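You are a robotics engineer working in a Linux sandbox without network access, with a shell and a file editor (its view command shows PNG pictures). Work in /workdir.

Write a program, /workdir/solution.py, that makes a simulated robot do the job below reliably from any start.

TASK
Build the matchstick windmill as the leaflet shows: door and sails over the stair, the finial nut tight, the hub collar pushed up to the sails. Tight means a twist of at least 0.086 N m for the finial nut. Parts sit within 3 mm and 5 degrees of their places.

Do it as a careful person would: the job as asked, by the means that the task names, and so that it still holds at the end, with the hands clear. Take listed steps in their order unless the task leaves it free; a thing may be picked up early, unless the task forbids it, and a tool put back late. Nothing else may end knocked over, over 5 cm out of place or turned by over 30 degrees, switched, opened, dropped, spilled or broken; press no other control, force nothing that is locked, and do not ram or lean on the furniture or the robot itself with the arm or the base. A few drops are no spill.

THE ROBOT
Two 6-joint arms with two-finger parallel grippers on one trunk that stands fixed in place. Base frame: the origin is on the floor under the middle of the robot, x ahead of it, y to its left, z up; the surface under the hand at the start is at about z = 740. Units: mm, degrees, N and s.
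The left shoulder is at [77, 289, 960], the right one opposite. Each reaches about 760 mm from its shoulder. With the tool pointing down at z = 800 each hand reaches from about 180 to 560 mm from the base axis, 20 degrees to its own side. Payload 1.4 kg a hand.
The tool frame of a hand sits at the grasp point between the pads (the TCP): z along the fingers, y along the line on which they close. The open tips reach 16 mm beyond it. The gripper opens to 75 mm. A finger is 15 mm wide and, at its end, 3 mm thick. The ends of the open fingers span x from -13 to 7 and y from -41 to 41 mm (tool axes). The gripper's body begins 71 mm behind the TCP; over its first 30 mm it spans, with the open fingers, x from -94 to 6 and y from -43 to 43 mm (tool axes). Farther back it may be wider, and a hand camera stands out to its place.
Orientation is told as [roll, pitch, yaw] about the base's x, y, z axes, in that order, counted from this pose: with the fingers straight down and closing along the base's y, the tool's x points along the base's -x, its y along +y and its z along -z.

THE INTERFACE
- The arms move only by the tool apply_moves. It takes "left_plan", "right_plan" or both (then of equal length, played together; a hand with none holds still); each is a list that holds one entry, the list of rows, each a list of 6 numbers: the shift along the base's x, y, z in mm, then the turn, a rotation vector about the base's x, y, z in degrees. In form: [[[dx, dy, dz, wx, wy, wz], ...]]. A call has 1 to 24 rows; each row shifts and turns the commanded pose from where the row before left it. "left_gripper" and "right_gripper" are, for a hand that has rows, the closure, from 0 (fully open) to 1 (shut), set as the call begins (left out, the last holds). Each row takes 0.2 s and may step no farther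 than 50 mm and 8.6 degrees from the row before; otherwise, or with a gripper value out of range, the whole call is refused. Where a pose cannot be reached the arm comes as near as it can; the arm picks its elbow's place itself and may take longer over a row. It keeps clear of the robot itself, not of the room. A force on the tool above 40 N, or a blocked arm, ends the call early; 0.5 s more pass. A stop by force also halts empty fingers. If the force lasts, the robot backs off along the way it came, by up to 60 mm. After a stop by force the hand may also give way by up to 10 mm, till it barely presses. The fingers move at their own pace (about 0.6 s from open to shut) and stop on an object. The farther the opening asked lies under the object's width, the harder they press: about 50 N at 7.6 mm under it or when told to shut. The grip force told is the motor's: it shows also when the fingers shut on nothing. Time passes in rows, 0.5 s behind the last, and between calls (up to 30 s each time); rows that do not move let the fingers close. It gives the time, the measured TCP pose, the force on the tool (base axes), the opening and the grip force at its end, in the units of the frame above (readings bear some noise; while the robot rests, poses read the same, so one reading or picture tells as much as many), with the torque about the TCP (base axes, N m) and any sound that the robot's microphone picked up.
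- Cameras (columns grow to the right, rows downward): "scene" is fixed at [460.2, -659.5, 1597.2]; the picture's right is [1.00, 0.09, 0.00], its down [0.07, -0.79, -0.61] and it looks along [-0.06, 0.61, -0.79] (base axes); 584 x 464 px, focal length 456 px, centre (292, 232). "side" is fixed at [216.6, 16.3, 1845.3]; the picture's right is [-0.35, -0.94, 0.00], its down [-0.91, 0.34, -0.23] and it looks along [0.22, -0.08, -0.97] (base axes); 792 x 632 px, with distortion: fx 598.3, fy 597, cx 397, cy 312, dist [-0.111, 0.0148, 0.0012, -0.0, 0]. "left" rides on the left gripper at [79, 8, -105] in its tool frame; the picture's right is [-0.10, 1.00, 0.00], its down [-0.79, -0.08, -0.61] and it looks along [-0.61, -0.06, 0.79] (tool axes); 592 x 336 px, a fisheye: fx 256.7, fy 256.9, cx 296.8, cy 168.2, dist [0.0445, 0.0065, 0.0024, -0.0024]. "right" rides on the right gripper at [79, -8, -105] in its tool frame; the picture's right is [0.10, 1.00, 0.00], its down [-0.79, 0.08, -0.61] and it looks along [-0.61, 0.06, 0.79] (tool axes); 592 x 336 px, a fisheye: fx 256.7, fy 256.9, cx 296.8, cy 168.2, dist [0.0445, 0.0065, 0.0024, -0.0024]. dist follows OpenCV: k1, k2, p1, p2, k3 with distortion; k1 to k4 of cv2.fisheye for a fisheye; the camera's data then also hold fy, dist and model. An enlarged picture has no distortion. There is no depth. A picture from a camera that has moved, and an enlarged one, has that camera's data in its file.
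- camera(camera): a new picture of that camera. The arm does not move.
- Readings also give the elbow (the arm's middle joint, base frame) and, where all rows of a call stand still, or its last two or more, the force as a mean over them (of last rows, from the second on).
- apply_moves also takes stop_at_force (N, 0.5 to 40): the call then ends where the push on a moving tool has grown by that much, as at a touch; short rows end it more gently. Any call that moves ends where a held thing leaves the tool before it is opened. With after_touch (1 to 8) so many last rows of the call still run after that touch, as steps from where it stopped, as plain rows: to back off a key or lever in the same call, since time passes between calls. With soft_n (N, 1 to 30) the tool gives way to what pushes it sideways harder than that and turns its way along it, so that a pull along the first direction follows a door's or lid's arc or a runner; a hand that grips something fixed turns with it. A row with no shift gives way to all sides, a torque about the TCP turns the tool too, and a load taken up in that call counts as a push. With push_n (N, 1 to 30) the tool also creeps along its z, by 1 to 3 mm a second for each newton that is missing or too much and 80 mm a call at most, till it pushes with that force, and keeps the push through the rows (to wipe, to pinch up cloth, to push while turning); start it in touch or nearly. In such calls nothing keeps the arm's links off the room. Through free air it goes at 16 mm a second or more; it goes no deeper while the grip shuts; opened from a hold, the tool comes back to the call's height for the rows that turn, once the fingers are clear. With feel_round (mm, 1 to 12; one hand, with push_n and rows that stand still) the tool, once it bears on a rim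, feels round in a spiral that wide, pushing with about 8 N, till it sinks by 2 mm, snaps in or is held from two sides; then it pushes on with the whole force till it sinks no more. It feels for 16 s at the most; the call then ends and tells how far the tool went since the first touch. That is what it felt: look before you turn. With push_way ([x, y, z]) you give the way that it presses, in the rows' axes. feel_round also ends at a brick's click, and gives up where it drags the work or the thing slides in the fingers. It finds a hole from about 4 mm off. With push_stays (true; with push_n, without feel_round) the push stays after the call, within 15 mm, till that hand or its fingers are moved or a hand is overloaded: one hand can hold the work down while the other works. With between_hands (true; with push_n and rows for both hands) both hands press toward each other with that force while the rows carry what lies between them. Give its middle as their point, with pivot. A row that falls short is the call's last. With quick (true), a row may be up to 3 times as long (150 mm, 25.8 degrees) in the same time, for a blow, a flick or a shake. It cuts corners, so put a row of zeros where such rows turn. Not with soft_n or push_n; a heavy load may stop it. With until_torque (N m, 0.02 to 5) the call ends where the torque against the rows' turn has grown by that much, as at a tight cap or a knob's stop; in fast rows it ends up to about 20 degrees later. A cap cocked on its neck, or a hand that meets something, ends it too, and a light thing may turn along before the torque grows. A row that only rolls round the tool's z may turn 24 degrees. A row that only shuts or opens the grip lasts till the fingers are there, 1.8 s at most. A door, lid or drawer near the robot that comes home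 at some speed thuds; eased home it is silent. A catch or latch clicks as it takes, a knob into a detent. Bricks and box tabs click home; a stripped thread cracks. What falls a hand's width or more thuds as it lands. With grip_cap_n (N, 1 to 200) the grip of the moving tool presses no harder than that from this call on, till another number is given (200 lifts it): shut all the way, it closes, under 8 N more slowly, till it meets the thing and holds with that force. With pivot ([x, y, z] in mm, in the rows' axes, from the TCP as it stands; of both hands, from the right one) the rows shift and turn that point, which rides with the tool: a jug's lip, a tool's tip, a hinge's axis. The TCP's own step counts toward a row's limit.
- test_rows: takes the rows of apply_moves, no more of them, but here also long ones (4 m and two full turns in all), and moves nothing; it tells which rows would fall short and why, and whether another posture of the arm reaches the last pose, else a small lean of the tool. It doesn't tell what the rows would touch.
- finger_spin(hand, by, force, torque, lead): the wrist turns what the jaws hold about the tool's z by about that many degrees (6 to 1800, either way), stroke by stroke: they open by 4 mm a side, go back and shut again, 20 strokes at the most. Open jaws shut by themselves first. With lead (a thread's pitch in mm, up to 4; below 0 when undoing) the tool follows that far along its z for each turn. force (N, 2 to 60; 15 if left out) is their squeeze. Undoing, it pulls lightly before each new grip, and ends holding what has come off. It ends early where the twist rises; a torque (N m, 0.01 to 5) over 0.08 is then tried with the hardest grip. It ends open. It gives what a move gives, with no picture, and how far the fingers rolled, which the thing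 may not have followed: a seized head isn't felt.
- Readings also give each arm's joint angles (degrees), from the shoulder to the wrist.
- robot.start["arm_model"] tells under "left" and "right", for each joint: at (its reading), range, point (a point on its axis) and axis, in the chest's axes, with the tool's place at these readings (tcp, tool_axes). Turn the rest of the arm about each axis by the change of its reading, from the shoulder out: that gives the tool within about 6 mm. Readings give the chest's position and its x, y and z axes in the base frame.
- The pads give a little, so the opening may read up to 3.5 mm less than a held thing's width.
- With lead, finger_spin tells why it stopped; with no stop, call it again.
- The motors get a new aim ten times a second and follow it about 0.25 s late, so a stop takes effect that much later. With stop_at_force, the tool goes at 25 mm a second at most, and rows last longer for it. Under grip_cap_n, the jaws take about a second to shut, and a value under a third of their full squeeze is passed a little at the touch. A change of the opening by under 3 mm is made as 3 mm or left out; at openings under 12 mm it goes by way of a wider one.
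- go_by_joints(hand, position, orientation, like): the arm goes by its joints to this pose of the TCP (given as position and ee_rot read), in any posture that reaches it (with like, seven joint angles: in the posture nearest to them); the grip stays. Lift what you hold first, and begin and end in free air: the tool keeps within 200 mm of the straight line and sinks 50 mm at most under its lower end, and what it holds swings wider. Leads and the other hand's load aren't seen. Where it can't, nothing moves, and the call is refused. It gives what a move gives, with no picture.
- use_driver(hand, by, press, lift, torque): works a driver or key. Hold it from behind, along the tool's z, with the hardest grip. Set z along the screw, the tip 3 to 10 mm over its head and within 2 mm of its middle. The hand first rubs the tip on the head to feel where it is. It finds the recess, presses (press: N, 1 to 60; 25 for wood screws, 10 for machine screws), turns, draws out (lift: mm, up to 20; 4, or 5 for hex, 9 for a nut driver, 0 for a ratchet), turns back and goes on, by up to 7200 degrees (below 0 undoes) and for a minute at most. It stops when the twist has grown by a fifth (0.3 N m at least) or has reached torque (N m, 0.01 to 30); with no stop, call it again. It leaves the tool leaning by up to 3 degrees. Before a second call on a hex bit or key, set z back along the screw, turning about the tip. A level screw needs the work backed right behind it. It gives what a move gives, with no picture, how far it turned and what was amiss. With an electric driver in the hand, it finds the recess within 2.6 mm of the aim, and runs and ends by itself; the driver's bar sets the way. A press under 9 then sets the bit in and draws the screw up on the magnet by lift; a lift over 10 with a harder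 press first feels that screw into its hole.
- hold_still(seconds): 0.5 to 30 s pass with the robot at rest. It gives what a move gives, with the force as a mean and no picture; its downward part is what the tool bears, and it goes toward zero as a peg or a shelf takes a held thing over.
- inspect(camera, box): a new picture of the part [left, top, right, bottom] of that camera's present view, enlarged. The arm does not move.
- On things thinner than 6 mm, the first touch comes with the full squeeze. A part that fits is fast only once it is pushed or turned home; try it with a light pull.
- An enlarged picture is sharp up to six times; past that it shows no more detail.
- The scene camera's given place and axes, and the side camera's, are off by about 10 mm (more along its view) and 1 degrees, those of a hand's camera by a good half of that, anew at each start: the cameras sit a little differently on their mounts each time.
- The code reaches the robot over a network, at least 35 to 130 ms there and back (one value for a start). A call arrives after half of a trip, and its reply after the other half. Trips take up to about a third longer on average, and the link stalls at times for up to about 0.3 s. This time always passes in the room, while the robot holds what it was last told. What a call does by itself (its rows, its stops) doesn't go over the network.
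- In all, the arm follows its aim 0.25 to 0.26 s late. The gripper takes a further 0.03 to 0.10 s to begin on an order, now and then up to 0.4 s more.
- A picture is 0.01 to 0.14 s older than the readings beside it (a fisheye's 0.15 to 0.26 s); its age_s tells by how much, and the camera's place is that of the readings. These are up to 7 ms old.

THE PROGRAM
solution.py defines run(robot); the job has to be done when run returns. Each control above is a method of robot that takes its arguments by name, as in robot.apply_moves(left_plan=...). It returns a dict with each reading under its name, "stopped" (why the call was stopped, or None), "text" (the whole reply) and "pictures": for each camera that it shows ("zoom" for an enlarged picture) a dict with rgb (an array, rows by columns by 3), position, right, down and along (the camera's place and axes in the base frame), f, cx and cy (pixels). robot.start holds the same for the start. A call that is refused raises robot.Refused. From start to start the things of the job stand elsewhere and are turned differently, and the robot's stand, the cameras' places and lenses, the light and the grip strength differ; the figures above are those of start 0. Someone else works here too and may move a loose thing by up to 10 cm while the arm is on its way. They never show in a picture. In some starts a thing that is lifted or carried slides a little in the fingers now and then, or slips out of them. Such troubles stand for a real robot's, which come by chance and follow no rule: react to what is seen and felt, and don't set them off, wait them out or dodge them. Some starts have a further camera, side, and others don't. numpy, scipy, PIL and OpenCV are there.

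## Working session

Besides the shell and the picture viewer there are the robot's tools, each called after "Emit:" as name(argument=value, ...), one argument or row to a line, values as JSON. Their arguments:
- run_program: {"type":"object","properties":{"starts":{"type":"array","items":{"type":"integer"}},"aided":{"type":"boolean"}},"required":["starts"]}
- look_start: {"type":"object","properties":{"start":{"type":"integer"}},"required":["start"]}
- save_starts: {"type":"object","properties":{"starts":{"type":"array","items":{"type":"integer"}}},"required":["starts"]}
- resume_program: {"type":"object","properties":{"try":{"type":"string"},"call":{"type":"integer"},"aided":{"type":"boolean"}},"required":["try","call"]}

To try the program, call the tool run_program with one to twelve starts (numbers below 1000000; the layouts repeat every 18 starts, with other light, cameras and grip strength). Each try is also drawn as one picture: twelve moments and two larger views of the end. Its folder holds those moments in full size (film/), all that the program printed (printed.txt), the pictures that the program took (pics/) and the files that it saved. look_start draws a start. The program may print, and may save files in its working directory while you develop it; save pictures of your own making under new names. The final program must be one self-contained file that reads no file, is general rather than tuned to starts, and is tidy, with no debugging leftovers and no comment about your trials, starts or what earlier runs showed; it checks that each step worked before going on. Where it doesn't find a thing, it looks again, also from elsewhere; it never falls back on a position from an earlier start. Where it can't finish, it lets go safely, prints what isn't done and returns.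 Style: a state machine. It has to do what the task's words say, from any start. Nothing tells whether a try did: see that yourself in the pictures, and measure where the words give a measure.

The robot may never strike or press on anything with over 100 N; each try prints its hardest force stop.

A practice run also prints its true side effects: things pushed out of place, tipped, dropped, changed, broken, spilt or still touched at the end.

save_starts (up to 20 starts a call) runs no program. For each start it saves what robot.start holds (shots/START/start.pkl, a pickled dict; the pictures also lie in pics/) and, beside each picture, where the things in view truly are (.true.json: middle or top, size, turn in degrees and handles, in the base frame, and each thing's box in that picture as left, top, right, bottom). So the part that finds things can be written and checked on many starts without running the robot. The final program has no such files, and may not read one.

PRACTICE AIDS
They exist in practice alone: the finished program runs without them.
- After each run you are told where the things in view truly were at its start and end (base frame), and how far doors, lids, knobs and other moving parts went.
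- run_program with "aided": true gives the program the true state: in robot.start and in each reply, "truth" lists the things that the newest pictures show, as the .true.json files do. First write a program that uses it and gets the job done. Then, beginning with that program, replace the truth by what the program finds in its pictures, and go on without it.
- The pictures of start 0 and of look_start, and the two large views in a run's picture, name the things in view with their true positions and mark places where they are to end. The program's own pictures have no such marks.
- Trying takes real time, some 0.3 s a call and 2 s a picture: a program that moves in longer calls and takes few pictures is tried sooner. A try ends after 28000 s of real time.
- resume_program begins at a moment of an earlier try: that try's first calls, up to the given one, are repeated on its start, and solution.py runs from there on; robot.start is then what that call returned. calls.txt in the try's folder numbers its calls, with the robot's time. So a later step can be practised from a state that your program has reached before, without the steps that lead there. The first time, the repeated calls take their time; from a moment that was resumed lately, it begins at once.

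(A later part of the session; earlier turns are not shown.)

```bash
cd /workdir; cat src/h_scene.py src/d_kit.py
```

```text
from g_hand import *

# ----------------------------------------------------------------------------
# The scene: what stands where, and how the hands get round it
# ----------------------------------------------------------------------------

MAT_HEIGHT = 752.0
GROUND_ON_BOARD = shift(15, 0, 0)
TOWER_ON_GROUND = np.array([10.0, 0.0, 12.0])
MAT_COLOUR = np.array(SHADES[MAT][1]) / np.mean(SHADES[MAT][1])


def surroundings_solids():
    """Room to keep out of, from the board's middle: the leaflet behind it, the tools to its right."""
    leaflet = [(x + 0.35 * (z + 12), y, z) for x in (180, 500) for y in (-285, 230) for z in (-12, 330)]
    return [(np.array(leaflet, float), OTHER), box((48, 174), (-690, -478), (-12, 10), OTHER),
            box((-185, 35), (-700, -535), (-12, 110), OTHER)]


class Scene:
    """Both hands and all that is known to stand on the table."""

    def __init__(self, robot):
        self.robot = robot
        self.hands = [Hand(robot, name) for name in SIDES]
        self.board = Body(Shape(board_solids(), 8), shift(450, 100, MAT_HEIGHT))
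        self.ground = Body(Shape(ground_solids(), 3), None)
        self.ground.built = True
        self.holders = Body(Shape(holder_solids(), 4), None)
        self.surroundings = Body(Shape(surroundings_solids(), 200), None)
        self.unseen = Body(Shape([box(700, 1400, (-12, 140), OTHER)], 200), None)
        self.keep_out = [self.surroundings, self.unseen]
        self.set_board(self.board.pose)
        self.parts = []

    def set_board(self, at):
        self.board.pose = self.holders.pose = self.surroundings.pose = self.unseen.pose = at
        self.ground.pose = at @ GROUND_ON_BOARD

    def standing(self, without=()):
        """The bodies that are known and not in a hand."""
        held = [hand.load.part for hand in self.hands if hand.load]
        parts = [part for part in self.parts if part.pose is not None and part not in held]
        return [body for body in [self.board, self.ground, self.holders] + parts if body not in without]

    def presumed(self, without=()):
        """Parts that are not seen in their holders or on their seats, but might be there."""
        parts = [part for part in self.parts if part not in without]
        return ([Body(p.shape, self.board.pose @ p.holder) for p in parts if p.holder is not None and not p.in_holder]
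                + [Body(p.shape, p.goal()) for p in parts if p.pose is None and p.handled and p.parent.built])

    def obstacles(self, without=()):
        return self.standing([self.board, *without]) + self.presumed(without)

    def move(self, body, at):
        """Notes a new pose of the ground or a part; what is built on it goes along."""
        for part in self.parts:
            if part.built and part.parent is body and body.pose is not None:
                self.move(part, at @ inv(body.pose) @ part.pose)
        body.pose = at

    def twist(self, angle):
        """A turn about the tower's axis."""
        return about(apply(self.ground.pose, TOWER_ON_GROUND), turn(Z, angle))

    def other(self, hand):
        return self.hands[self.hands[0] is hand]

    # Getting about

    def room(self, hand, tools, opening=None, carried=None, without=(), enough=25.0, brush=0.0):
        """How far the arm keeps from everything at some tool poses; the tips may come nearer the mat by brush."""
        balls = gripper_balls(hand.opening if opening is None else opening)
        if carried is not None:
            balls = np.vstack([balls, carried])
        centres, radii = link_balls(hand.side, tools)
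        centres = np.concatenate([centres, apply(tools, balls[:, :3])], 1)
        tips = np.r_[0 * radii, (balls[:, 2] > 5) * (balls[:, 3] == 0) * brush]
        radii = np.r_[radii, balls[:, 3]]
        return np.min([clearance(centres, radii, self.obstacles(without) + self.keep_out, enough),
                       clearance(centres, radii - tips, [self.board], enough),
                       body_room(hand.side, hand.model.joints(tools, rounds=0))], 0)

    def arm_balls(self, hand, tools):
        balls = np.vstack([BODY_BALLS[[0, 3, 12, 15, 16, 18, -1]] + [0, 0, 0, 10], (-10, 0, -20, 55)])
        centres, radii = link_balls(hand.side, tools)
        return np.concatenate([centres, apply(tools, balls[:, :3])], -2), np.r_[radii, balls[:, 3]]

    def room_between_arms(self, hand, tools, other_tool=None):
        other = self.other(hand)
        theirs, their_radii = self.arm_balls(other, other.tool if other_tool is None else other_tool)
        ours, radii = self.arm_balls(hand, tools)
        return (norm(ours[:, :, None] - theirs) - radii[:, None] - their_radii).min((1, 2))

    def route(self, hand, goal, opening):
        """Corners, in joint readings, of a way to a pose that keeps clear of everything."""
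        start, end = hand.q, hand.model.joints(goal)
        carried = shape_balls(hand.load.part.shape, hand.load.pose) if hand.load else None

        def room_at(qs):
            tools = hand.model.true(np.array(qs))
            return np.minimum(self.room(hand, tools, opening, carried), self.room_between_arms(hand, tools))

        end_rooms = room_at([start, end])

        def free(a, b, margin):
            qs = np.vstack([a, joint_line(hand.side, a, b, min(margin + 4, 16))])
            away = [norm(forward(hand.side, qs)[:, :3, 3] - forward(hand.side, q)[:3, 3]) for q in (start, end)]
            needed = np.minimum(margin, np.minimum(*(r - 1.5 + 0.1 * d for r, d in zip(end_rooms, away))))
            return (room_at(qs[::4]) > needed[::4]).all() and (room_at(qs) > needed).all()

        def raised(tool, up, back):
            inward = unit((shoulder(hand.side) - tool[:3, 3]) * [1, 1, 0])
            q = hand.model.joints(shift(up * Z + back * inward) @ tool)
            return np.clip(q, LOWEST + np.radians([4, 4, 18, 4, 4, 4]), HIGHEST - 4 * DEG)

        detours = [(0, 0), (30, 0), (60, 20), (0, 60), (110, 30), (50, 110), (170, 60), (130, 150), (240, 130)]
        rest = hand.model.joints(self.rest_pose(hand))
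        for margin in (20, 10, 4):
            if free(start, end, margin):
                return [end]
            outs, ins = ([(norm(d), q) for d in detours for q in [raised(tool, *d) if any(d) else own]
                          if free(own, q, margin)] for tool, own in ((hand.tool, start), (goal, end)))
            for (_, a), (_, b) in sorted(itertools.product(outs, ins), key=lambda p: p[0][0] + p[1][0]):
                if free(a, b, margin):
                    return [a, b, end]
            a, b = (next((q for _, q in ways if free(q, rest, margin)), None) for ways in (outs, ins))
            if a is not None and b is not None:
                return [a, rest, b, end]
        raise NoWay(f"the {hand.name} arm finds no free way")

    def travel(self, hand, goal, opening=None):
        """Takes a hand to a pose through free air, slowing toward the end; its fingers may be set on the way."""
        path = [hand.q]
        for corner in self.route(hand, goal, opening):
            if norm(corner - path[-1]) > 1e-6:
                path.extend(joint_line(hand.side, path[-1], corner, 26 if hand.load else 36))
        if opening is not None:
            hand.grip(opening)
        if len(path) > 1:
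            hand.follow(path[1:-1] + [path[-1] + share * (path[-2] - path[-1]) for share in (0.4, 0.12, 0)])

    def try_travel(self, hand, goal):
        """Travels to a pose if it is within reach and free; tells whether it was."""
        if slack(hand.model.joints(goal)) > 3 and min(self.room(hand, goal[None])[0],
                                                      self.room_between_arms(hand, goal[None])[0]) > 10:
            with contextlib.suppress(NoWay):
                self.travel(hand, goal)
                return True
        return False

    def rest_pose(self, hand):
        return pose(tool_axes(hand.side * 25 * DEG, 10 * DEG), (235, hand.side * 400, 1010))

    def park(self, hand):
        if norm(gap(hand.tool, self.rest_pose(hand))[:3]) > 30:
            self.travel(hand, self.rest_pose(hand))

    def aimed(self, hand, point, distance, rot, off_axis=20.0):
        """The tool pose with axes rot that shows a point, from a distance, beside the fingers."""
        sight = hand.mount[:3, :3] @ [0, -np.sin(off_axis * DEG), np.cos(off_axis * DEG)]
        return pose(rot, point - (rot @ (distance * sight + hand.mount[:3, 3])[..., None])[..., 0])

    def viewpoints(self, hand, point, distances):
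        """Tool poses within reach that show a point, and the camera's lines of sight."""
        heading, lean, roll, distance = np.stack(np.meshgrid(
            np.radians(np.arange(-75, 76, 15)), np.radians(np.arange(0, 61, 15)), np.radians([-60, -30, 0, 30, 60]),
            distances)).reshape(4, -1)
        tools = self.aimed(hand, point, distance[:, None], tool_axes(hand.bearing(point) + heading, lean, roll))
        q = hand.model.joints(tools, rounds=0)
        tools = tools[(slack(q) > 8) & (body_room(hand.side, q) > 22) & (tools[:, 2, 3] > MAT_HEIGHT + 60)]
        return tools, point - (tools @ hand.mount)[:, :3, 3]

    def go_to_best(self, hand, tools, costs, points, subjects=()):
        """Takes a hand to the cheapest of some viewpoints that is free, where hiding some points costs more."""
        joints = hand.model.joints(tools, rounds=0)
        costs = costs + norm(joints - hand.q) / 8
        order = np.argsort(costs)
        order = order[self.room_between_arms(hand, tools[order]) > 35][:400]
        screens, ranked = self.standing([self.board, *subjects]) + self.other(hand).outline(), []
        for batch in np.split(order, range(20, len(order), 20)) if len(order) else ():
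            if len(ranked) > 5 and costs[batch[0]] > min(ranked)[0]:
                break
            for k in batch[self.room(hand, tools[batch]) > 22]:
                eye = (tools[k] @ hand.mount)[:3, 3]
                depth = cast(eye, unit(points - eye), screens + hand.arm(joints[k])[:3])[0]
                ranked.append((costs[k] + 6 * np.mean(depth < norm(points - eye) - 3), k))
        for _, k in sorted(ranked)[:12]:
            with contextlib.suppress(NoWay):
                return self.travel(hand, tools[k])
        raise NoWay(f"the {hand.name} hand finds no place to look from")

    def look_along(self, hand, point, radius, sight, distance=380):
        """Takes a view of a patch of the table, as nearly as may be along a line of sight."""
        tools, sights = self.viewpoints(hand, point, (distance, distance + 50))
        ring = point + 0.8 * radius * turn(Z, np.arange(8) * 45 * DEG)[:, 0]
        costs = 4 * norm(unit(sights) - unit(sight)) + norm(sights) / 300
        self.go_to_best(hand, tools, costs, np.vstack([point, ring]), [self.ground, self.holders])
        return self.look(hand, point, radius)

    def face(self, hand, points, subjects, distances, aside):
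        """Puts a hand where its camera sees some points from the front, by an angle toward its own side."""
        tools, sights = self.viewpoints(hand, points.mean(0), distances)
        wanted = turn(Z, -hand.side * aside) @ (0.87, 0, -0.5)
        self.go_to_best(hand, tools, 4 * norm(unit(sights) - wanted) + norm(sights) / 300, points, subjects)

    def watch(self, hand, points, subjects, sweep=()):
        """Puts a hand where its camera sees some points across the line of sight of the other hand's.

        It keeps clear of the poses through which the other hand is going to sweep.
        """
        other, middle = self.other(hand), points.mean(0)
        theirs = unit(middle - (other.tool @ other.mount)[:3, 3])
        tools, sights = self.viewpoints(hand, middle, (230, 290, 360))
        costs = (unit(sights) @ theirs) ** 2 * 3 + norm(sights) / 300 + (unit(sights)[:, 2] + 0.42) ** 2 * 8
        for tool in sweep:
            clear = self.room_between_arms(hand, tools, tool) > 35
            tools, costs = tools[clear], costs[clear]
        self.go_to_best(hand, tools, costs, points, subjects)

    # Looking

    def bodies(self, without=()):
        """All parts and fixtures where they are, held ones too."""
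        held = [Body(h.load.part.shape, h.tool @ h.load.pose) for h in self.hands
                if h.load and h.load.part not in without]
        return self.standing(without) + held

    def look(self, hand, point, radius, strained=False):
        """A view of a ball in the room, with the camera's place checked against the mat or else the mill.

        An arm that presses on something is bent beyond its readings, so nothing is learnt from it.
        """
        view = self.picture(hand, point, radius)
        if self.place_camera(hand, view, learn=not strained):
            return view
        if not strained and hand.model.strayed(hand.q) > 4:
            self.locate(hand)
        strayed = np.inf if strained else hand.model.strayed(hand.q)
        view.pose, lever = hand.tool @ view.mount, hand.tool[:3, :3] @ view.mount[:3, 3]
        doubt = carried(2 * hand.model.uncertainty(hand.q, hand.play) + 12 * ArmModel.SCATTER, lever)
        placed = strayed > 0.3 and self.place_by_mill(view, doubt)
        if placed and not strained:
            hand.model.correct(hand.q, hand.play, view.tool)
        view.doubt = doubt if placed or strayed > 4 else carried(3 * ArmModel.SCATTER, lever)
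        view.screens[0].pose = view.tool
        return view

    def place_by_mill(self, view, doubt):
        """Moves a view's camera to where the built parts say it is; tells whether they do."""
        built, expected = [part for part in self.parts if part.built], view.pose
        fit = fit_camera(view, doubt, None, built + [self.ground], self.bodies(built + [self.ground]), 6)
        note('bymill', fit, gap(expected @ inv(view.mount), view.tool))  #dev
        if fit.share > 0.5 and fit.count > 40:
            return True
        view.pose = expected
        return False

    def adopt(self, hands, views):
        """Takes over for the arms' models where a fit has put their cameras."""
        for hand, view in zip(hands, views):
            hand.model.correct(hand.q, hand.play, view.tool)

    def picture(self, hand, point, radius):
        view = hand.picture(point, radius)
        view.screens += self.other(hand).outline()
        return view

    def locate(self, hand, reach=2.0):
        """Checks a camera's place from a wide picture of the mat where it sees the most of it."""
        camera = hand.tool @ hand.mount
        points = apply(self.board.pose, Grid.PIECES[::7, 2:])
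        sights = points - camera[:3, 3]
        local = unit(sights) @ camera[:3, :3]
        shown = (local[:, 2] > 0.5) & (np.abs(local[:, 1]) < 0.55) & (unit(sights)[:, 2] < -0.35)
        screens = self.bodies([self.board]) + [hand.gripper()] + hand.arm()[:3] + self.other(hand).outline()
        shown[shown] = cast(camera[:3, 3], unit(sights[shown]), screens)[3] < 0
        if shown.sum() < 10:
            return False
        near = (local[shown] @ local[shown].T > np.cos(24 * DEG)) / norm(sights[shown]) ** 2
        middle = np.average(points[shown], 0, near[near.sum(1).argmax()])
        return self.place_camera(hand, self.picture(hand, middle, 0.5 * norm(middle - camera[:3, 3])), reach)

    def place_camera(self, hand, view, reach=2.0, learn=True):
        """Moves a view's camera to where the mat says it is, and teaches the arm's model that."""
        tool, others = hand.tool, self.bodies([self.board, self.ground])
        lever, expected = view.pose[:3, 3] - tool[:3, 3], view.pose
        doubt, fits = carried(hand.model.uncertainty(hand.q, hand.play), lever), []
        for widening, distance in ((2 if learn else 8, reach), (40, max(reach, 8))):
            if not fits or fits[0][0].share < 0.72 and fits[0][0].expected > 100 and len(hand.model.sightings) > 2:
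                view.pose = expected
                fits.append((fit_camera(view, widening * doubt, self.board, [self.ground], others, distance), widening))
        fit, widening = max(fits, key=lambda option: option[0].count - option[1] / 4)
        view.fit = fit  #dev
        if fit.share < 0.65 or fit.count < 100:
            view.pose = expected
            return False
        view.pose, view.doubt = fit.pose, widening * doubt
        if learn:
            self.balance(hand, view, others + [self.ground])
            hand.model.learn(hand.q, hand.play, view.tool, carried(fit.doubt, -lever))
        view.doubt = np.linalg.inv(np.linalg.inv(fit.doubt) / 4 + np.linalg.inv(view.doubt))
        view.screens[0].pose = view.tool
        return True

    def balance(self, hand, view, others):
        """Sets the camera's colour gains so that the mat has its known colour."""
        uv = np.stack(np.meshgrid(*(np.linspace(20, n - 20, 16) for n in view.size)), -1).reshape(-1, 2)
        uv = uv[view.cast(uv, [self.board] + others + view.screens)[1] == MAT]
        if len(uv) > 40:
            rgb = sample(cv2.blur(np.float32(view.rgb), (7, 7)), uv)
            seen = np.median(rgb / (rgb.mean(1, keepdims=True) + 1), 0)
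            hand.gain = hand.gain * np.clip(MAT_COLOUR / seen * seen.mean(), 0.9, 1.1) ** 0.5

    def measure_mount(self, hand):
        """Finds how the camera sits on the hand from a picture of the open fingers."""
        view = hand.picture(apply(hand.tool, (0, 0, 0)), 72)
        view.pose, view.screens = view.mount, []
        shape = Shape(finger_solids(hand.opening)[:2] + finger_solids(hand.opening)[3:5], 1.5)
        view.screens = [Body(Shape([box((-94, 8), 130, (-100, -42), BLACK)], 200), np.eye(4))]
        fit = fit_shape(shape, np.eye(4), spread(8, 0.5), [view], [], 9)
        if fit.share > 0.45:
            hand.mount_error, hand.mount_known = inv(fit.pose) @ hand.mount_error, True
        return fit

    def ground_in(self, view):
        """The outline in a view of the green ground and, roughly, its middle in the room; or None."""
        red, green, blue = np.moveaxis(cv2.GaussianBlur(np.float32(view.rgb), (0, 0), 2), 2, 0)
        green = (green > 1.06 * np.maximum(red, blue) + 2).astype(np.uint8)
        best, least = None, 0.55
        for outline in cv2.findContours(green, cv2.RETR_EXTERNAL, cv2.CHAIN_APPROX_NONE)[0]:
            outline = outline[:, 0].astype(float)
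            if len(outline) > 80 and view.shows(outline).all():
                flat = view.on_plane(outline, MAT_HEIGHT + GROUND_SIZE[2])[:, :2].astype(np.float32)
                middle, sides, _ = cv2.minAreaRect(flat)
                unlike = (np.abs(np.log((np.sort(sides) + 1) / GROUND_SIZE[1::-1])).max()
                          + 1 - cv2.contourArea(flat) / (np.prod(sides) + 1))
                if unlike < least:
                    best, least = (outline, np.r_[middle, MAT_HEIGHT + GROUND_SIZE[2]]), unlike
        return best

    def views_of_ground(self, hand):
        """Looks for the ground, first where the board is taken to be and then all round."""
        for aside in ((0, 0), (0, 160), (0, -160), (-110, 0), (90, 0), (-110, 200), (-110, -200)):
            point = self.ground.pose[:3, 3] + (*aside, 0)
            tool = self.aimed(hand, point, 380, tool_axes(hand.bearing(point), 15 * DEG), 18)
            if self.try_travel(hand, tool):
                if not hand.mount_known:
                    self.measure_mount(hand)
                found = self.ground_in(hand.picture(point, 330))
                view = found and hand.picture(found[1], 170)
                if view and (found := self.ground_in(view)):
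                    yield view, *found

    def align_with_ground(self, hand, view, outline):
        """Moves a view's camera, within its doubt, until an outline in it lies on the ground's."""
        start, top = view.pose, self.ground.pose[:3, 3] + GROUND_SIZE * Z
        lever = start[:3, 3] - hand.tool[:3, 3]
        root = np.linalg.cholesky(carried(hand.model.uncertainty(hand.q, hand.play), lever))

        def misses(x):
            view.pose = moved(start, root @ x)
            flat = view.on_plane(outline[::len(outline) // 60], top[2]) - top
            return np.r_[(np.abs(flat) - GROUND_SIZE / 2)[:, :2].max(1) / 5, x]

        misses(least_squares(misses, np.zeros(6), loss="soft_l1").x)
        view.screens[0].pose = view.tool

    def calibrate(self, hand):
        """Ties a hand's readings to the board, from pictures of the ground taken in several postures."""
        for view, outline, middle in self.views_of_ground(hand):
            if hand is self.hands[0]:
                self.set_board(shift(*middle[:2], MAT_HEIGHT) @ inv(GROUND_ON_BOARD))
            self.align_with_ground(hand, view, outline)
            if self.place_camera(hand, view, 10):
                break
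        else:
            raise Trouble(f"the {hand.name} camera does not find the ground")
        point = self.ground.pose[:3, 3] + GROUND_SIZE * Z
        for aside, lean, roll in ((0, 20, 0), (0, 40, 0), (30, 35, 0), (-30, 35, 0), (0, 30, 50), (0, 30, -50)):
            axes = tool_axes(hand.bearing(point) + aside * DEG, lean * DEG, roll * DEG)
            if self.try_travel(hand, self.aimed(hand, point, 330, axes)):
                self.place_camera(hand, self.picture(hand, point, 120), 6)
from c_shapes import *

# ----------------------------------------------------------------------------
# The kit. Each part is described as it stands in the finished mill, whose front faces -x.
# ----------------------------------------------------------------------------

BOARD_SIZE, BOARD_THICKNESS = np.array([300.0, 840.0]), 12.0
GROUND_SIZE = np.array([136.0, 116.0, 12.0])


def peg(z, width=16.0, height=11.0, at=(0, 0)):
    return stack(4, [(z, width), (z + height - 1, width), (z + height, width - 2)], WOOD, at)


def socket(width=16.5, at=(0, 0)):
    return stack(4, [(-0.1, width), (1, width)], DARK, at)


def panel(low, high, width, zs, material, quarter=0):
    """A thin panel on a wall of a tier that tapers from width low to width high."""
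    corners = [(-(low + (high - low) * z / 30) / 2 - depth, y, z)
               for y in (-width / 2, width / 2) for z in zs for depth in (0.1, -0.5)]
    return np.array(corners) @ turn(Z, quarter * 90 * DEG).T, material


def door_tier_solids():
    return [stack(8, [(0, 60), (30, 55)], BROWN), peg(30), socket(),
            panel(60, 55, 13.5, (11.3, 28.5), WHITE)]


def tier_solids(low, band):
    high, between = low - 5, low - 5 * 21.7 / 30
    return [stack(8, [(0, low), (21.7, between)], WOOD), stack(8, [(21.7, between), (30, high)], band),
            peg(30), socket()] + [panel(low, high, 6.5, (7, 17), DARK, k) for k in range(4)]


def gallery_solids():
    return [stack(8, [(0, 84), (5, 84)], BROWN), stack(8, [(5, 49), (18, 49)], BROWN), peg(18), socket()]


def stair_solids():
    return [box((-16, 16), 24, (0, 4.2), WOOD), box((-8, 16), 24, (4.2, 8.6), WOOD),
            box((0, 16), 24, (8.6, 13), WOOD), socket(9.5, (8, 0))]


def head_solids():
    return [box((-30, 45), 40, (0, 26), WOOD), peg(26, 15, 8.6), socket(),
            stack(12, [(34.6, 5.5), (57.5, 5.5)], STEEL), box((26, 41), 5.3, (25, 26.1), DARK),
            box((-30.1, -29), 8.4, (11.2, 19.6), DARK)]


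def roof_solids():
    return [stack(4, [(0, 44), (9, 44), (22, 18)], RED), box(6.5, 6.5, (21, 22.1), DARK), socket(15.5)]


def nut_solids():
    ball = [(18 + 5.2 * np.sin(a), 10.4 * np.cos(a)) for a in np.radians([-70, -35, 0, 30])]
    return [stack(20, [(0, 17.8), (12, 17.8)], BRASS), stack(12, ball + [(25.3, 1)], BRASS),
            stack(12, [(-0.1, 6), (1, 6)], DARK)]


def vane_solids():
    outline = [(-7.5, 13), (8, 13), (26.5, 27), (26.5, 53), (-7.5, 39)]
    return [(np.array([(x, y, z) for x, z in outline for y in (-2.5, 2.5)], float), WOOD),
            box(15, 5, (0, 13), WOOD)]


def shaft_solids():
    return placed(LAID, [stack(4, [(-45.5, 6), (-44.5, 8), (18, 8), (19, 6)], WOOD),
                         stack(4, [(-16, 16), (0, 16)], BROWN)])


def sail_solids(colour):
    solids = [box(7, 23.5, 23.5, colour), box(7.2, 9.3, 9.3, DARK), box(5, 132, 4.3, colour)]
    for sign in (-1, 1):
        solids.append(box(2, (sign * 21.3, sign * 65.9), 23.6, WHITE))
        for y in np.linspace(22.4, 64.8, 5):
            solids.append(box(3.5, (sign * y - 1.2, sign * y + 1.2), 24, colour))
    return solids


def collar_solids():
    return placed(LAID, [stack(8, [(-6, 22), (6, 22)], GREEN)]) + [box(12.2, 8.4, 8.4, DARK)]


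def ground_solids():
    solids = [box(*GROUND_SIZE[:2], (0, 12), GREEN), peg(12, at=(10, 0)), peg(12, 9, 7, at=(-30, 0))]
    for sign in (-1, 1):
        solids += [box((sign * 68.5, sign * 77.5), 82, (0, 8), BEECH),
                   box(96, (sign * 58.5, sign * 67.5), (0, 8), BEECH)]
    return solids


def board_solids():
    """The board with its mat, and the table round it; the origin is the middle of the mat."""
    return [box(*BOARD_SIZE, (-0.1, 0), MAT), box(*BOARD_SIZE, (-BOARD_THICKNESS, -0.1), RIM),
            box(900, 2000, (-40, -BOARD_THICKNESS), TABLE)]


def holder_solids():
    """The blocks on the board in which the sails and the vane come."""
    return [box((-109.4, -90.6), (-293.7, -256.3), (0, 26), BEECH),
            box((46, 74.4), (-374.4, -355.6), (0, 13), BEECH),
            box((-25, -18.5), (-285, -265), (0, 11.6), BEECH),
            box((-11, -4.5), (-285, -265), (0, 11.6), BEECH)]


# A finger's sections in the tool's frame, from its tip back: z, least x, inner and outer face.
FINGER = [(16, -6.9, 0.05, 2.6), (-9.8, -27.7, 0.75, 7.0), (-45.8, -64.2, 3.8, 21.7), (-62, -64.2, 3.8, 21.7)]
PALM = box((-96, 8), 92, (-200, -58), BLACK)


def finger_solids(opening):
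    return [(np.array([(x, sign * (opening / 2 + y), z) for z, back, inner, outer in pair
                       for x in (back, 6) for y in (inner, outer)]), BLACK)
            for sign in (-1, 1) for pair in itertools.pairwise(FINGER)]
```

```bash
cd /workdir; cat src/j_plan.py; cat dev/exp.py
```

```text
from i_parts import *

# ----------------------------------------------------------------------------
# Planning: with which hand and grasp a part gets to its seat, if need be by way of the mat
# ----------------------------------------------------------------------------

BACK_OFF = 42.0         # how far along the fingers a hand stands off before and after a grasp
REGRASP_COST = 14.0
HANDY_DISTANCE = 400.0  # how far ahead of the robot a part is easiest to take


class Move:
    """One carry: the hand, the grasp, its opening at both ends, and the part's pose there."""

    def __init__(self, hand, grasp, openings, source, target, final):
        self.hand, self.grasp, self.source, self.target, self.final = hand, grasp, source, target, final
        self.pick_opening, self.leave_opening = openings


class Place:
    """A pose at which a part may be taken or left, the motions made there, and how much less it is liked."""

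    def __init__(self, at, motions=(shift(LIFT / 2 * Z), shift(LIFT * Z)), cost=0.0, care=1.0, askew=False,
                 grasps=True):
        self.pose, self.motions, self.cost, self.care = at, motions, cost, care
        self.askew, self.grasps = askew, grasps


class Planner:
    """Weighs every grasp of a part, by either hand, at the places where it may be taken or left."""

    def __init__(self, scene, part, shunned=()):
        self.scene, self.part, self.shunned = scene, part, shunned
        self.holder = next((hand for hand in scene.hands if hand.load), None)
        self.grasps = list(part.grasps)
        if self.holder:
            load = self.holder.load
            self.grasps.append(Grasp(inv(load.pose), load.grasp.width, 0, load.grasp.openings))
        self.tools = np.array([grasp.tool for grasp in self.grasps])
        self.costs = np.array([grasp.cost for grasp in self.grasps], float)
        self.checked = {}

    def reach_costs(self, place):
        """By hand and grasp, the cost of the arm's posture at the part, in the motions, and backed off."""
        tools = place.pose @ self.tools
        usable = np.flatnonzero((tools[:, 2, 2] < 0.45) & place.grasps)
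        tools, costs = tools[usable], np.full((2, len(tools)), np.inf)
        if not len(usable):
            return costs
        ends = np.stack([tools, tools @ shift(0, 0, -BACK_OFF)] + [motion @ tools for motion in place.motions[1:]])
        joints = np.stack([hand.model.joints(ends, rounds=0) for hand in self.scene.hands], -3)
        least, stretch = slack(joints).min(0), np.maximum(90 - joints[0, ..., 2] / DEG, 0)
        flatness = np.maximum(np.arccos(np.clip(-tools[:, 2, 2], -1, 1)) / DEG - 45, 0)
        cost = (np.maximum(20 - least, 0) / 7) ** 2 + (flatness / 25) ** 2 + place.care * (stretch / 20) ** 2
        for h, hand in enumerate(self.scene.hands):
            free = np.flatnonzero(least[h] > 5)
            free = free[body_room(hand.side, joints[:, h, free]).min(0) > 2] if len(free) else free
            costs[h, usable[free]] = cost[h, free] + place.cost
        return costs

    def room(self, hand, grasp, place):
        """The cost of what stands round a grasp, and the opening to come or go with."""
        tool, best = place.pose @ grasp.tool, (np.inf, None)
        needed = -1.0 if self.holder and grasp is self.grasps[-1] else 1.2
        ways = np.array([tool @ shift(0, 0, -back) for back in (0, 12, 26, BACK_OFF)]
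                        + [motion @ tool for motion in place.motions])
        for opening in grasp.openings:
            least = self.scene.room(hand, ways, opening, without=[self.part], enough=8, brush=5).min()
            if place.askew:
                balls = gripper_balls(opening)
                least = min(least, clearance(apply(ways[:4], balls[:, :3]), balls[:, 3], [self.part], 8).min())
            cost = (8 - least) ** 2 / 10 + (16 - min(opening - grasp.width, 16)) / 4
            if least > needed and cost < best[0]:
                best = cost, opening
            if least > 4 or least < -6:
                break
        return best

    def sources(self):
        """The part's pose, and those into which the closing fingers would turn it."""
        part = self.part
        lift = part.lift(part.pose)[:3, 3]
        places = [Place(part.pose, (shift(lift / 2), shift(lift)))]
        if part.pose[2, 3] < MAT_HEIGHT + 30 and not part.in_holder and not part.is_at_seat(part.pose):
            places += [Place(about(part.centre, turn(Z, angle * DEG)) @ part.pose, cost=abs(angle) / 2.5, askew=True)
                       for angle in (-20, -10, 10, 20)]
            thin = np.array([grasp.width < 8 for grasp in self.grasps])
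            hinge = np.cross(Z, (part.pose @ self.tools[thin.argmax()])[:3, 1])
            places += [Place(about(part.centre, turn(unit(hinge), angle * DEG)) @ part.pose, cost=abs(angle) / 1.5,
                             askew=True, grasps=thin) for angle in (-12, 12) if thin.any() and norm(hinge) > 0.9]
        return places

    def goals(self):
        part = self.part
        motions = [part.goal(share * (part.depth + HOVER)) @ inv(part.goal()) for share in (0.5, 1)]
        if part.twist:
            motions += [about(part.goal()[:3, 3], turn(Z, share * part.twist)) for share in (0.5, 1)]
        return [Place(part.goal() @ s, motions, care=3) for s in part.symmetries]

    def free_points(self):
        """Points on the mat with room for the part, spread over the board and thickest where both hands reach."""
        part, board = self.part, self.scene.board
        half = BOARD_SIZE / 2 - min(part.shape.radius, 45) - 8
        points = apply(board.pose, [(x, y, 0) for x in np.linspace(-half[0], half[0], 9)
                                    for y in np.linspace(-half[1], half[1], 31)])
        column = points[:, None] + np.outer([5, 25, 50], Z)
        room = clearance(column, np.zeros(3), self.scene.obstacles([part]), 130) - part.shape.radius
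        chosen = []
        for k in np.argsort(norm((points[:, :2] - [HANDY_DISTANCE, 0]) / [10, 16]) - np.minimum(room, 30)):
            if room[k] > 6 and all(norm(points[k] - other) > 60 + abs(other[1]) / 8 for other in chosen):
                chosen.append(points[k])
        return chosen[:13]

    def clear_of_floor(self, rest):
        """By grasp, whether the hand keeps off a plane on which the part rests."""
        tools, lowest = rest @ self.tools, np.zeros(len(self.tools))
        openings = np.array([grasp.openings[-1] for grasp in self.grasps])
        for opening in set(openings):
            balls, own = gripper_balls(opening), openings == opening
            lowest[own] = (apply(tools[own], balls[:, :3])[..., 2] - balls[:, 3]).min(1)
        return lowest > -3.5

    def spots(self, usable):
        """Places where the part could be left on the mat for another grasp, if it comes by a usable one."""
        part, points, spots = self.part, self.free_points(), []
        for rest, tilt in part.rests:
            sides = {tuple((rest @ s)[2, :3].round(2) + 0): rest @ s for s in part.symmetries}
            sides = sorted(((side, self.clear_of_floor(side)) for side in sides.values()),
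                           key=lambda option: -(option[1] & usable).sum())
            for k, (side, clear) in enumerate(sides[:2] if tilt > part.least_tilt else ()):
                if k == 0 or (clear & usable).any():
                    spots += [Place(pose(turn(Z, yaw * DEG), point) @ side, grasps=clear,
                                    cost=(max(20 - tilt / DEG, 0) / 6) ** 2)
                              for point in points for yaw in range(0, 360, 30)]
        return spots

    def to_seat(self):
        """The first move of the cheapest way to the seat."""
        return self.plan([Place(None)] if self.holder else self.sources(), self.goals(), 3)

    def to_mat(self):
        """The move that frees a hand of the part."""
        return self.plan([Place(None)], self.spots(np.arange(len(self.tools)) == len(self.part.grasps)), 0)

    def in_place(self, motions):
        """A grasp by which the part can be given some motions where it is."""
        place = Place(self.part.pose, motions)
        return self.plan([place], [place], 0)

    def plan(self, sources, goals, regrasps):
        hands, places = self.scene.hands, sources + goals
        table = np.array([np.full((2, len(self.tools)), np.inf) if place.pose is None else self.reach_costs(place)
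                          for place in places])
        if self.holder:
            table[0, hands.index(self.holder), -1] = 0
            self.checked[0, hands.index(self.holder), len(self.tools) - 1] = None
        for hand, grasp in self.shunned:
            alike = norm(gaps(self.tools, grasp.tool[None]) * [1, 1, 1, 40, 40, 40]) < 12
            table[:, hands.index(hand), alike] += 3

        def check(k, h, g):
            """Adds the cost of the room round a grasp, once; tells whether that was new."""
            if (k, h, g) in self.checked:
                return False
            cost, self.checked[k, h, g] = self.room(hands[h], self.grasps[g], places[k])
            table[k, h, g] += cost
            return cost > 0

        for allowed in sorted({0, regrasps}):
            if allowed:
                for k, h, g in zip(*np.nonzero(np.isfinite(table[:1]))):
                    check(k, h, g)
                spots = self.spots(np.isfinite(table[0]).any(0))
                table, places = np.array([*table, *map(self.reach_costs, spots)]), places + spots
            while True:
                self.cost, self.legs = self.cheapest(table, len(sources), len(sources + goals), allowed)
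                if not any([check(k, h, g) for ends, h, g in self.legs for k in ends]):
                    break
            if self.cost < REGRASP_COST + 6:
                break
        if not self.legs:
            raise NoWay(f"no hand can take the {self.part.name} to its place")
        (first, last), h, g = self.legs[0]
        return Move(hands[h], self.grasps[g], (self.checked[first, h, g], self.checked[last, h, g]),
                    places[first].pose, places[last].pose, places[last] in goals)

    def cheapest(self, table, goals, spots, regrasps):
        """The least cost from a source to a goal, and the carries: their two places, hand and grasp.

        The table's rows are sources, from goals on goals, and from spots on spots.
        """
        flat = table.reshape(len(table), -1)
        live = np.flatnonzero(np.isfinite(flat[goals:]).any(0))
        flat, own = flat[:, live], np.tile(self.costs, table.shape[1])[live]
        onward = np.full(len(table), np.inf)
        onward[goals:spots], stages = 0, []
        for _ in range(regrasps + 1 if len(live) else 0):
            ends = (flat + onward[:, None]).argmin(0)
            totals = flat + (flat[ends, np.arange(len(ends))] + onward[ends] + own)
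            stages.append((ends, totals.argmin(1)))
            onward[spots:] = totals[spots:].min(1) + REGRASP_COST
        if not stages or not np.isfinite(totals[:goals].min()):
            return np.inf, []
        legs, place = [], totals[:goals].min(1).argmin()
        for ends, choices in stages[::-1]:
            choice = choices[place]
            legs.append(((place, ends[choice]), *divmod(live[choice], len(self.costs))))
            place = ends[choice]
            if place < spots:
                break
        return totals[:goals].min(), legs
import sys,os,pickle,time,re,builtins,traceback; sys.path[:0]=['/workdir/src','/workdir/dev']
from n_job import *
import truth as TR
np.set_printoptions(precision=1, suppress=True, linewidth=170)
def fmt(g): return '[%.1f %.1f %.1f|%.1f %.1f %.1f]'%(*g[:3],*(g[3:]/DEG))
KNOWN=re.compile(r'^(t:|left_|right_|chest |(left|right) joints allow)')
class G: offline=False; rec=None; log=None; job=None; t0=time.time(); stop=None; pics=True; last=None; ev=[]
def w(*a):
    if G.log is None: G.log=open('log.txt','w',buffering=1) if '/runs/' in os.getcwd() else sys.stdout
    print(G.rec.n if G.rec else '',*a,file=G.log)
class Rec:
    def __init__(s,robot,n=0): s.robot=robot; s.n=n; s.start=robot.start; s.Refused=robot.Refused; G.rec=s
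    def __getattr__(s,name):
        f=getattr(s.robot,name)
        def call(**k):
            r=f(**k); s.n+=1; s.last=r
            if not G.offline:
                os.makedirs('r',exist_ok=True); d=dict(r); d['pictures']={c:dict(p,rgb=cv2.imencode('.png',np.asarray(p['rgb']),[16,1])[1]) for c,p in r.get('pictures',{}).items()}
                pickle.dump((name,k,d),open('r/%04d.pkl'%s.n,'wb'))
                if name=='apply_moves':
                    h='left' if 'left_plan' in k else 'right'; F=np.array(r[h+'_ft_force'])
                    if norm(F)>14: w('  <force>',h,F)
            x=[l for l in r['text'].split('\n') if l.strip() and not KNOWN.match(l)]
            if name not in('inspect','camera') and (x or r['stopped']): w('  <%s> %s'%(name,' '.join(x)[:170]))
            return r
        return call
def overlay(view,bodies,others,name):
    if not G.pics or not G.rec: return
    im=view.rgb.copy(); e=Edges(view,bodies,list(others)+view.screens)
    for u in view.project(e.points): cv2.circle(im,tuple((u*8).round().astype(int)),5,(0,255,255),-1,cv2.LINE_AA,3)
    o='/workdir/tmp/o' if G.offline else 'o'; os.makedirs(o,exist_ok=True); cv2.imwrite(o+'/%04d_%s.jpg'%(G.rec.n,name),im[::-1,::-1,::-1],[1,80])
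def cams(V): return 'cam '+' '.join('%.2f/%d'%(v.fit.share,v.fit.count) for v in V)
class Done(Exception): pass
def save(job,tag):
    S=job.scene; P=job.parts
    H=[{k:v for k,v in h.__dict__.items() if k not in('robot','load','lens','reply')} for h in S.hands]
    L=[h.load and (P.index(h.load.part),h.load.grasp,h.load.pose) for h in S.hands]
    R=[{k:v for k,v in h.reply.items() if k!='pictures'} for h in S.hands]; m=job.move
    d=dict(H=H,L=L,R=R,lens=[h.lens for h in S.hands],board=S.board.pose,ground=S.ground.pose,P=[(p.pose,p.built,p.in_holder,p.last_place,p.handled) for p in P],done=job.done,n=G.rec.n,part=job.part and P.index(job.part),
           move=m and (S.hands.index(m.hand),m.grasp,(m.pick_opening,m.leave_opening),m.source,m.target,m.final))
    os.makedirs('ck',exist_ok=True)
    if not os.path.exists('ck/lens.pkl'): pickle.dump(d['lens'],open('ck/lens.pkl','wb'))
    del d['lens']; pickle.dump(d,open('ck/%04d_%s.pkl'%(G.rec.n,tag),'wb'))
class Fake:
    Refused=KeyError
    def __init__(s): s.start=pickle.load(open('/workdir/shots/0/start.pkl','rb'))
def load(run,n,robot=None):
    import glob; f=sorted(glob.glob(f'/workdir/runs/{run}/ck/{n:04d}_*.pkl'),key=os.path.getmtime)[0]; d=pickle.load(open(f,'rb')); lens=pickle.load(open(f'/workdir/runs/{run}/ck/lens.pkl','rb'))
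    job=Job(Fake()); S=job.scene; P=job.parts; rec=robot and Rec(robot,d['n']); S.robot=rec or S.robot; G.job=job
    for h,x,l,r,le in zip(S.hands,d['H'],d['L'],d['R'],lens):
        h.__dict__.update(x); h.robot=rec; h.reply=r; h.lens=le; h.load=l and Load(P[l[0]],l[1],l[2])
    S.set_board(d['board']); S.ground.pose=d['ground']; job.done=d['done']; job.part=None if d['part'] is None else P[d['part']]
    if 'survey' in job.done: S.keep_out=[S.surroundings]
    for p,x in zip(P,d['P']):
        p.pose,p.built,p.in_holder,p.last_place=x[:4]; p.handled=x[4] if len(x)>4 else p.built; p.in_holder=p.in_holder and p.pose is not None
        if p.handled: p.holder=None
    m=d['move']; job.move=m and Move(S.hands[m[0]],*m[1:])
    return job,getattr(job,f.split('_')[-1][:-4].replace('-','_'),None)
def note(kind,*a):
    S=G.job and G.job.scene
    if kind=='state':
        job,st=a; G.job=job; n=st.__name__
        if n!='choose':
            w('==',n,job.part.name if job.part else '','%.0fs'%(time.time()-G.t0)); G.last=n
            if G.rec and not G.offline: save(job,n.replace('_','-'))
        if G.stop and G.stop(job,n): raise Done
    elif kind=='trouble':
        tb=traceback.extract_tb(a[0].__traceback__); w('!!',a[0],'<'.join(t.name for t in tb[::-1][:5])); G.ev.append('%d %s: %s'%(G.rec.n,G.last,str(a[0])[:70]))
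    elif kind=='seen':
        p,s=a; w(' seen',p.name,(p.centre-S.board.pose[:3,3]) if S else '','up',p.pose[2,:3].round(2).tolist(),'s%.2f c%.1f lead %.1f n%d'%(s.share,s.colour,s.lead,len(s.evidence)))
        if S: overlay(s.evidence[0].view,[p],S.bodies([p]),'seen_'+p.name[:4])
    elif kind=='confirm':
        p,s=a; w(' confirm',fmt(gap(p.pose,s.pose)),'s%.2f c%.1f'%(s.share,s.colour),cams([s.evidence[0].view])); overlay(s.evidence[0].view,[Body(p.shape,s.pose)],S.bodies([p]),'confirm_'+p.name[:4])
    elif kind=='load':
        p,s,at,n=a; w(' load',fmt(gap(at,s.pose)),'s%.2f c%.1f n%d'%(s.share,s.colour,n),cams([e.view for e in s.evidence]))
        for k,e in enumerate(s.evidence): overlay(e.view,[Body(p.shape,s.pose)],S.bodies([p]),'load%d_'%k+p.name[:4])
    elif kind=='joint':
        p,at,(f,g),V=a; w(' joint own',fmt(gap(at,f.pose)),'%.2f'%f.share,'par',fmt(gap(p.parent.pose,g.pose)),'%.2f'%g.share,cams(V))
        for k,v in enumerate(V): overlay(v,[Body(p.shape,f.pose),Body(p.parent.shape,g.pose)],S.standing([p,p.parent]),'joint%d_'%k+p.name[:4])
    elif kind=='mill':
        B,F,V=a; w(' mill',' '.join('%s %.1f/%.1f(%.1f)'%(p.name[:3],norm(apply(p.place(),p.shape.centre)-apply(f.pose,p.shape.centre)),p.apart(p.place(),f.pose)[1],f.share) for p,f in zip(B,F)),cams(V))
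        for k,v in enumerate(V): overlay(v,[Body(p.shape,f.pose) for p,f in zip(B,F)],S.standing(B),'mill%d'%k)
    elif kind=='plan':
        pl,m=a; T=m.target@m.grasp.tool; w(' plan',''.join('LR'[h] for _,h,_ in pl.legs),'cost %.1f'%pl.cost,'w',m.grasp.width,'open',m.pick_opening,m.leave_opening,'lean %.0f'%(np.arccos(-T[2,2])/DEG),'q',(m.hand.model.joints(T)/DEG).round())
    elif kind=='bymill': a[0].expected and w(' bymill %.2f/%d'%(a[0].share,a[0].count),fmt(a[1]))
    elif kind=='missed': w(' missed',fmt(a[0]))
    elif kind=='push': w(' push %.1f rocked'%a[0],fmt(a[1]),a[2])
    elif kind=='seat': w(' seat %.1f aside %.1f abs'%a[1:],fmt(gap(a[0].place(),a[0].pose)))
    else: w(' '+kind,*[round(float(x),1) if isinstance(x,(float,np.floating)) else x for x in a])
builtins.note=note
def start_no(): return int(re.search(r'start(\d+)',os.getcwd()).group(1))
def seed(S,i):
    T=TR.things(i); B=TR.board_of(T); Q=TR.poses(T,B,S.parts); off=S.board.pose@inv(shift(*B,752))
    for p in S.parts: p.pose=off@Q[p.name] if p.name in Q else None
def drive(robot,resume=None,stop=None,before=None):
    G.stop=stop
    try:
        if resume: job,state=load(*resume,robot)
        else: job=Job(Rec(robot)); state=None
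        G.job=job
        if before: state=before(job) or state
        job.run(state)
    except Done: print('stopped at',G.last,job.part and job.part.name)
    except Exception: t=traceback.format_exc(); w(t); print(''.join(t.splitlines(True)[-5:]))
    print('calls',G.rec.n,'%.0fs'%(time.time()-G.t0))
class Replay:
    Refused=KeyError
    def __init__(s,run,n): s.run=run; s.n=n; s.start=None
    def __getattr__(s,name):
        def call(**k):
            s.n+=1; f=f'/workdir/runs/{s.run}/r/{s.n:04d}.pkl'
            if not os.path.exists(f) or s.n>G.until: raise Done
            nm,kk,d=pickle.load(open(f,'rb'))
            if nm!=name: print('diverged at',s.n,nm,name); raise Done
            for p in d['pictures'].values(): p['rgb']=cv2.imdecode(p['rgb'],1)
            return d
        return call
def replay(run,n,until=1e9,state=None,stop=None):
    """runs the job offline from checkpoint n on the recorded replies"""
    G.offline=True; G.until=until; G.stop=stop; job,st=load(run,n,Replay(run,n))
    try: job.run(getattr(job,state) if state else st)
    except Done: pass
    return job
```

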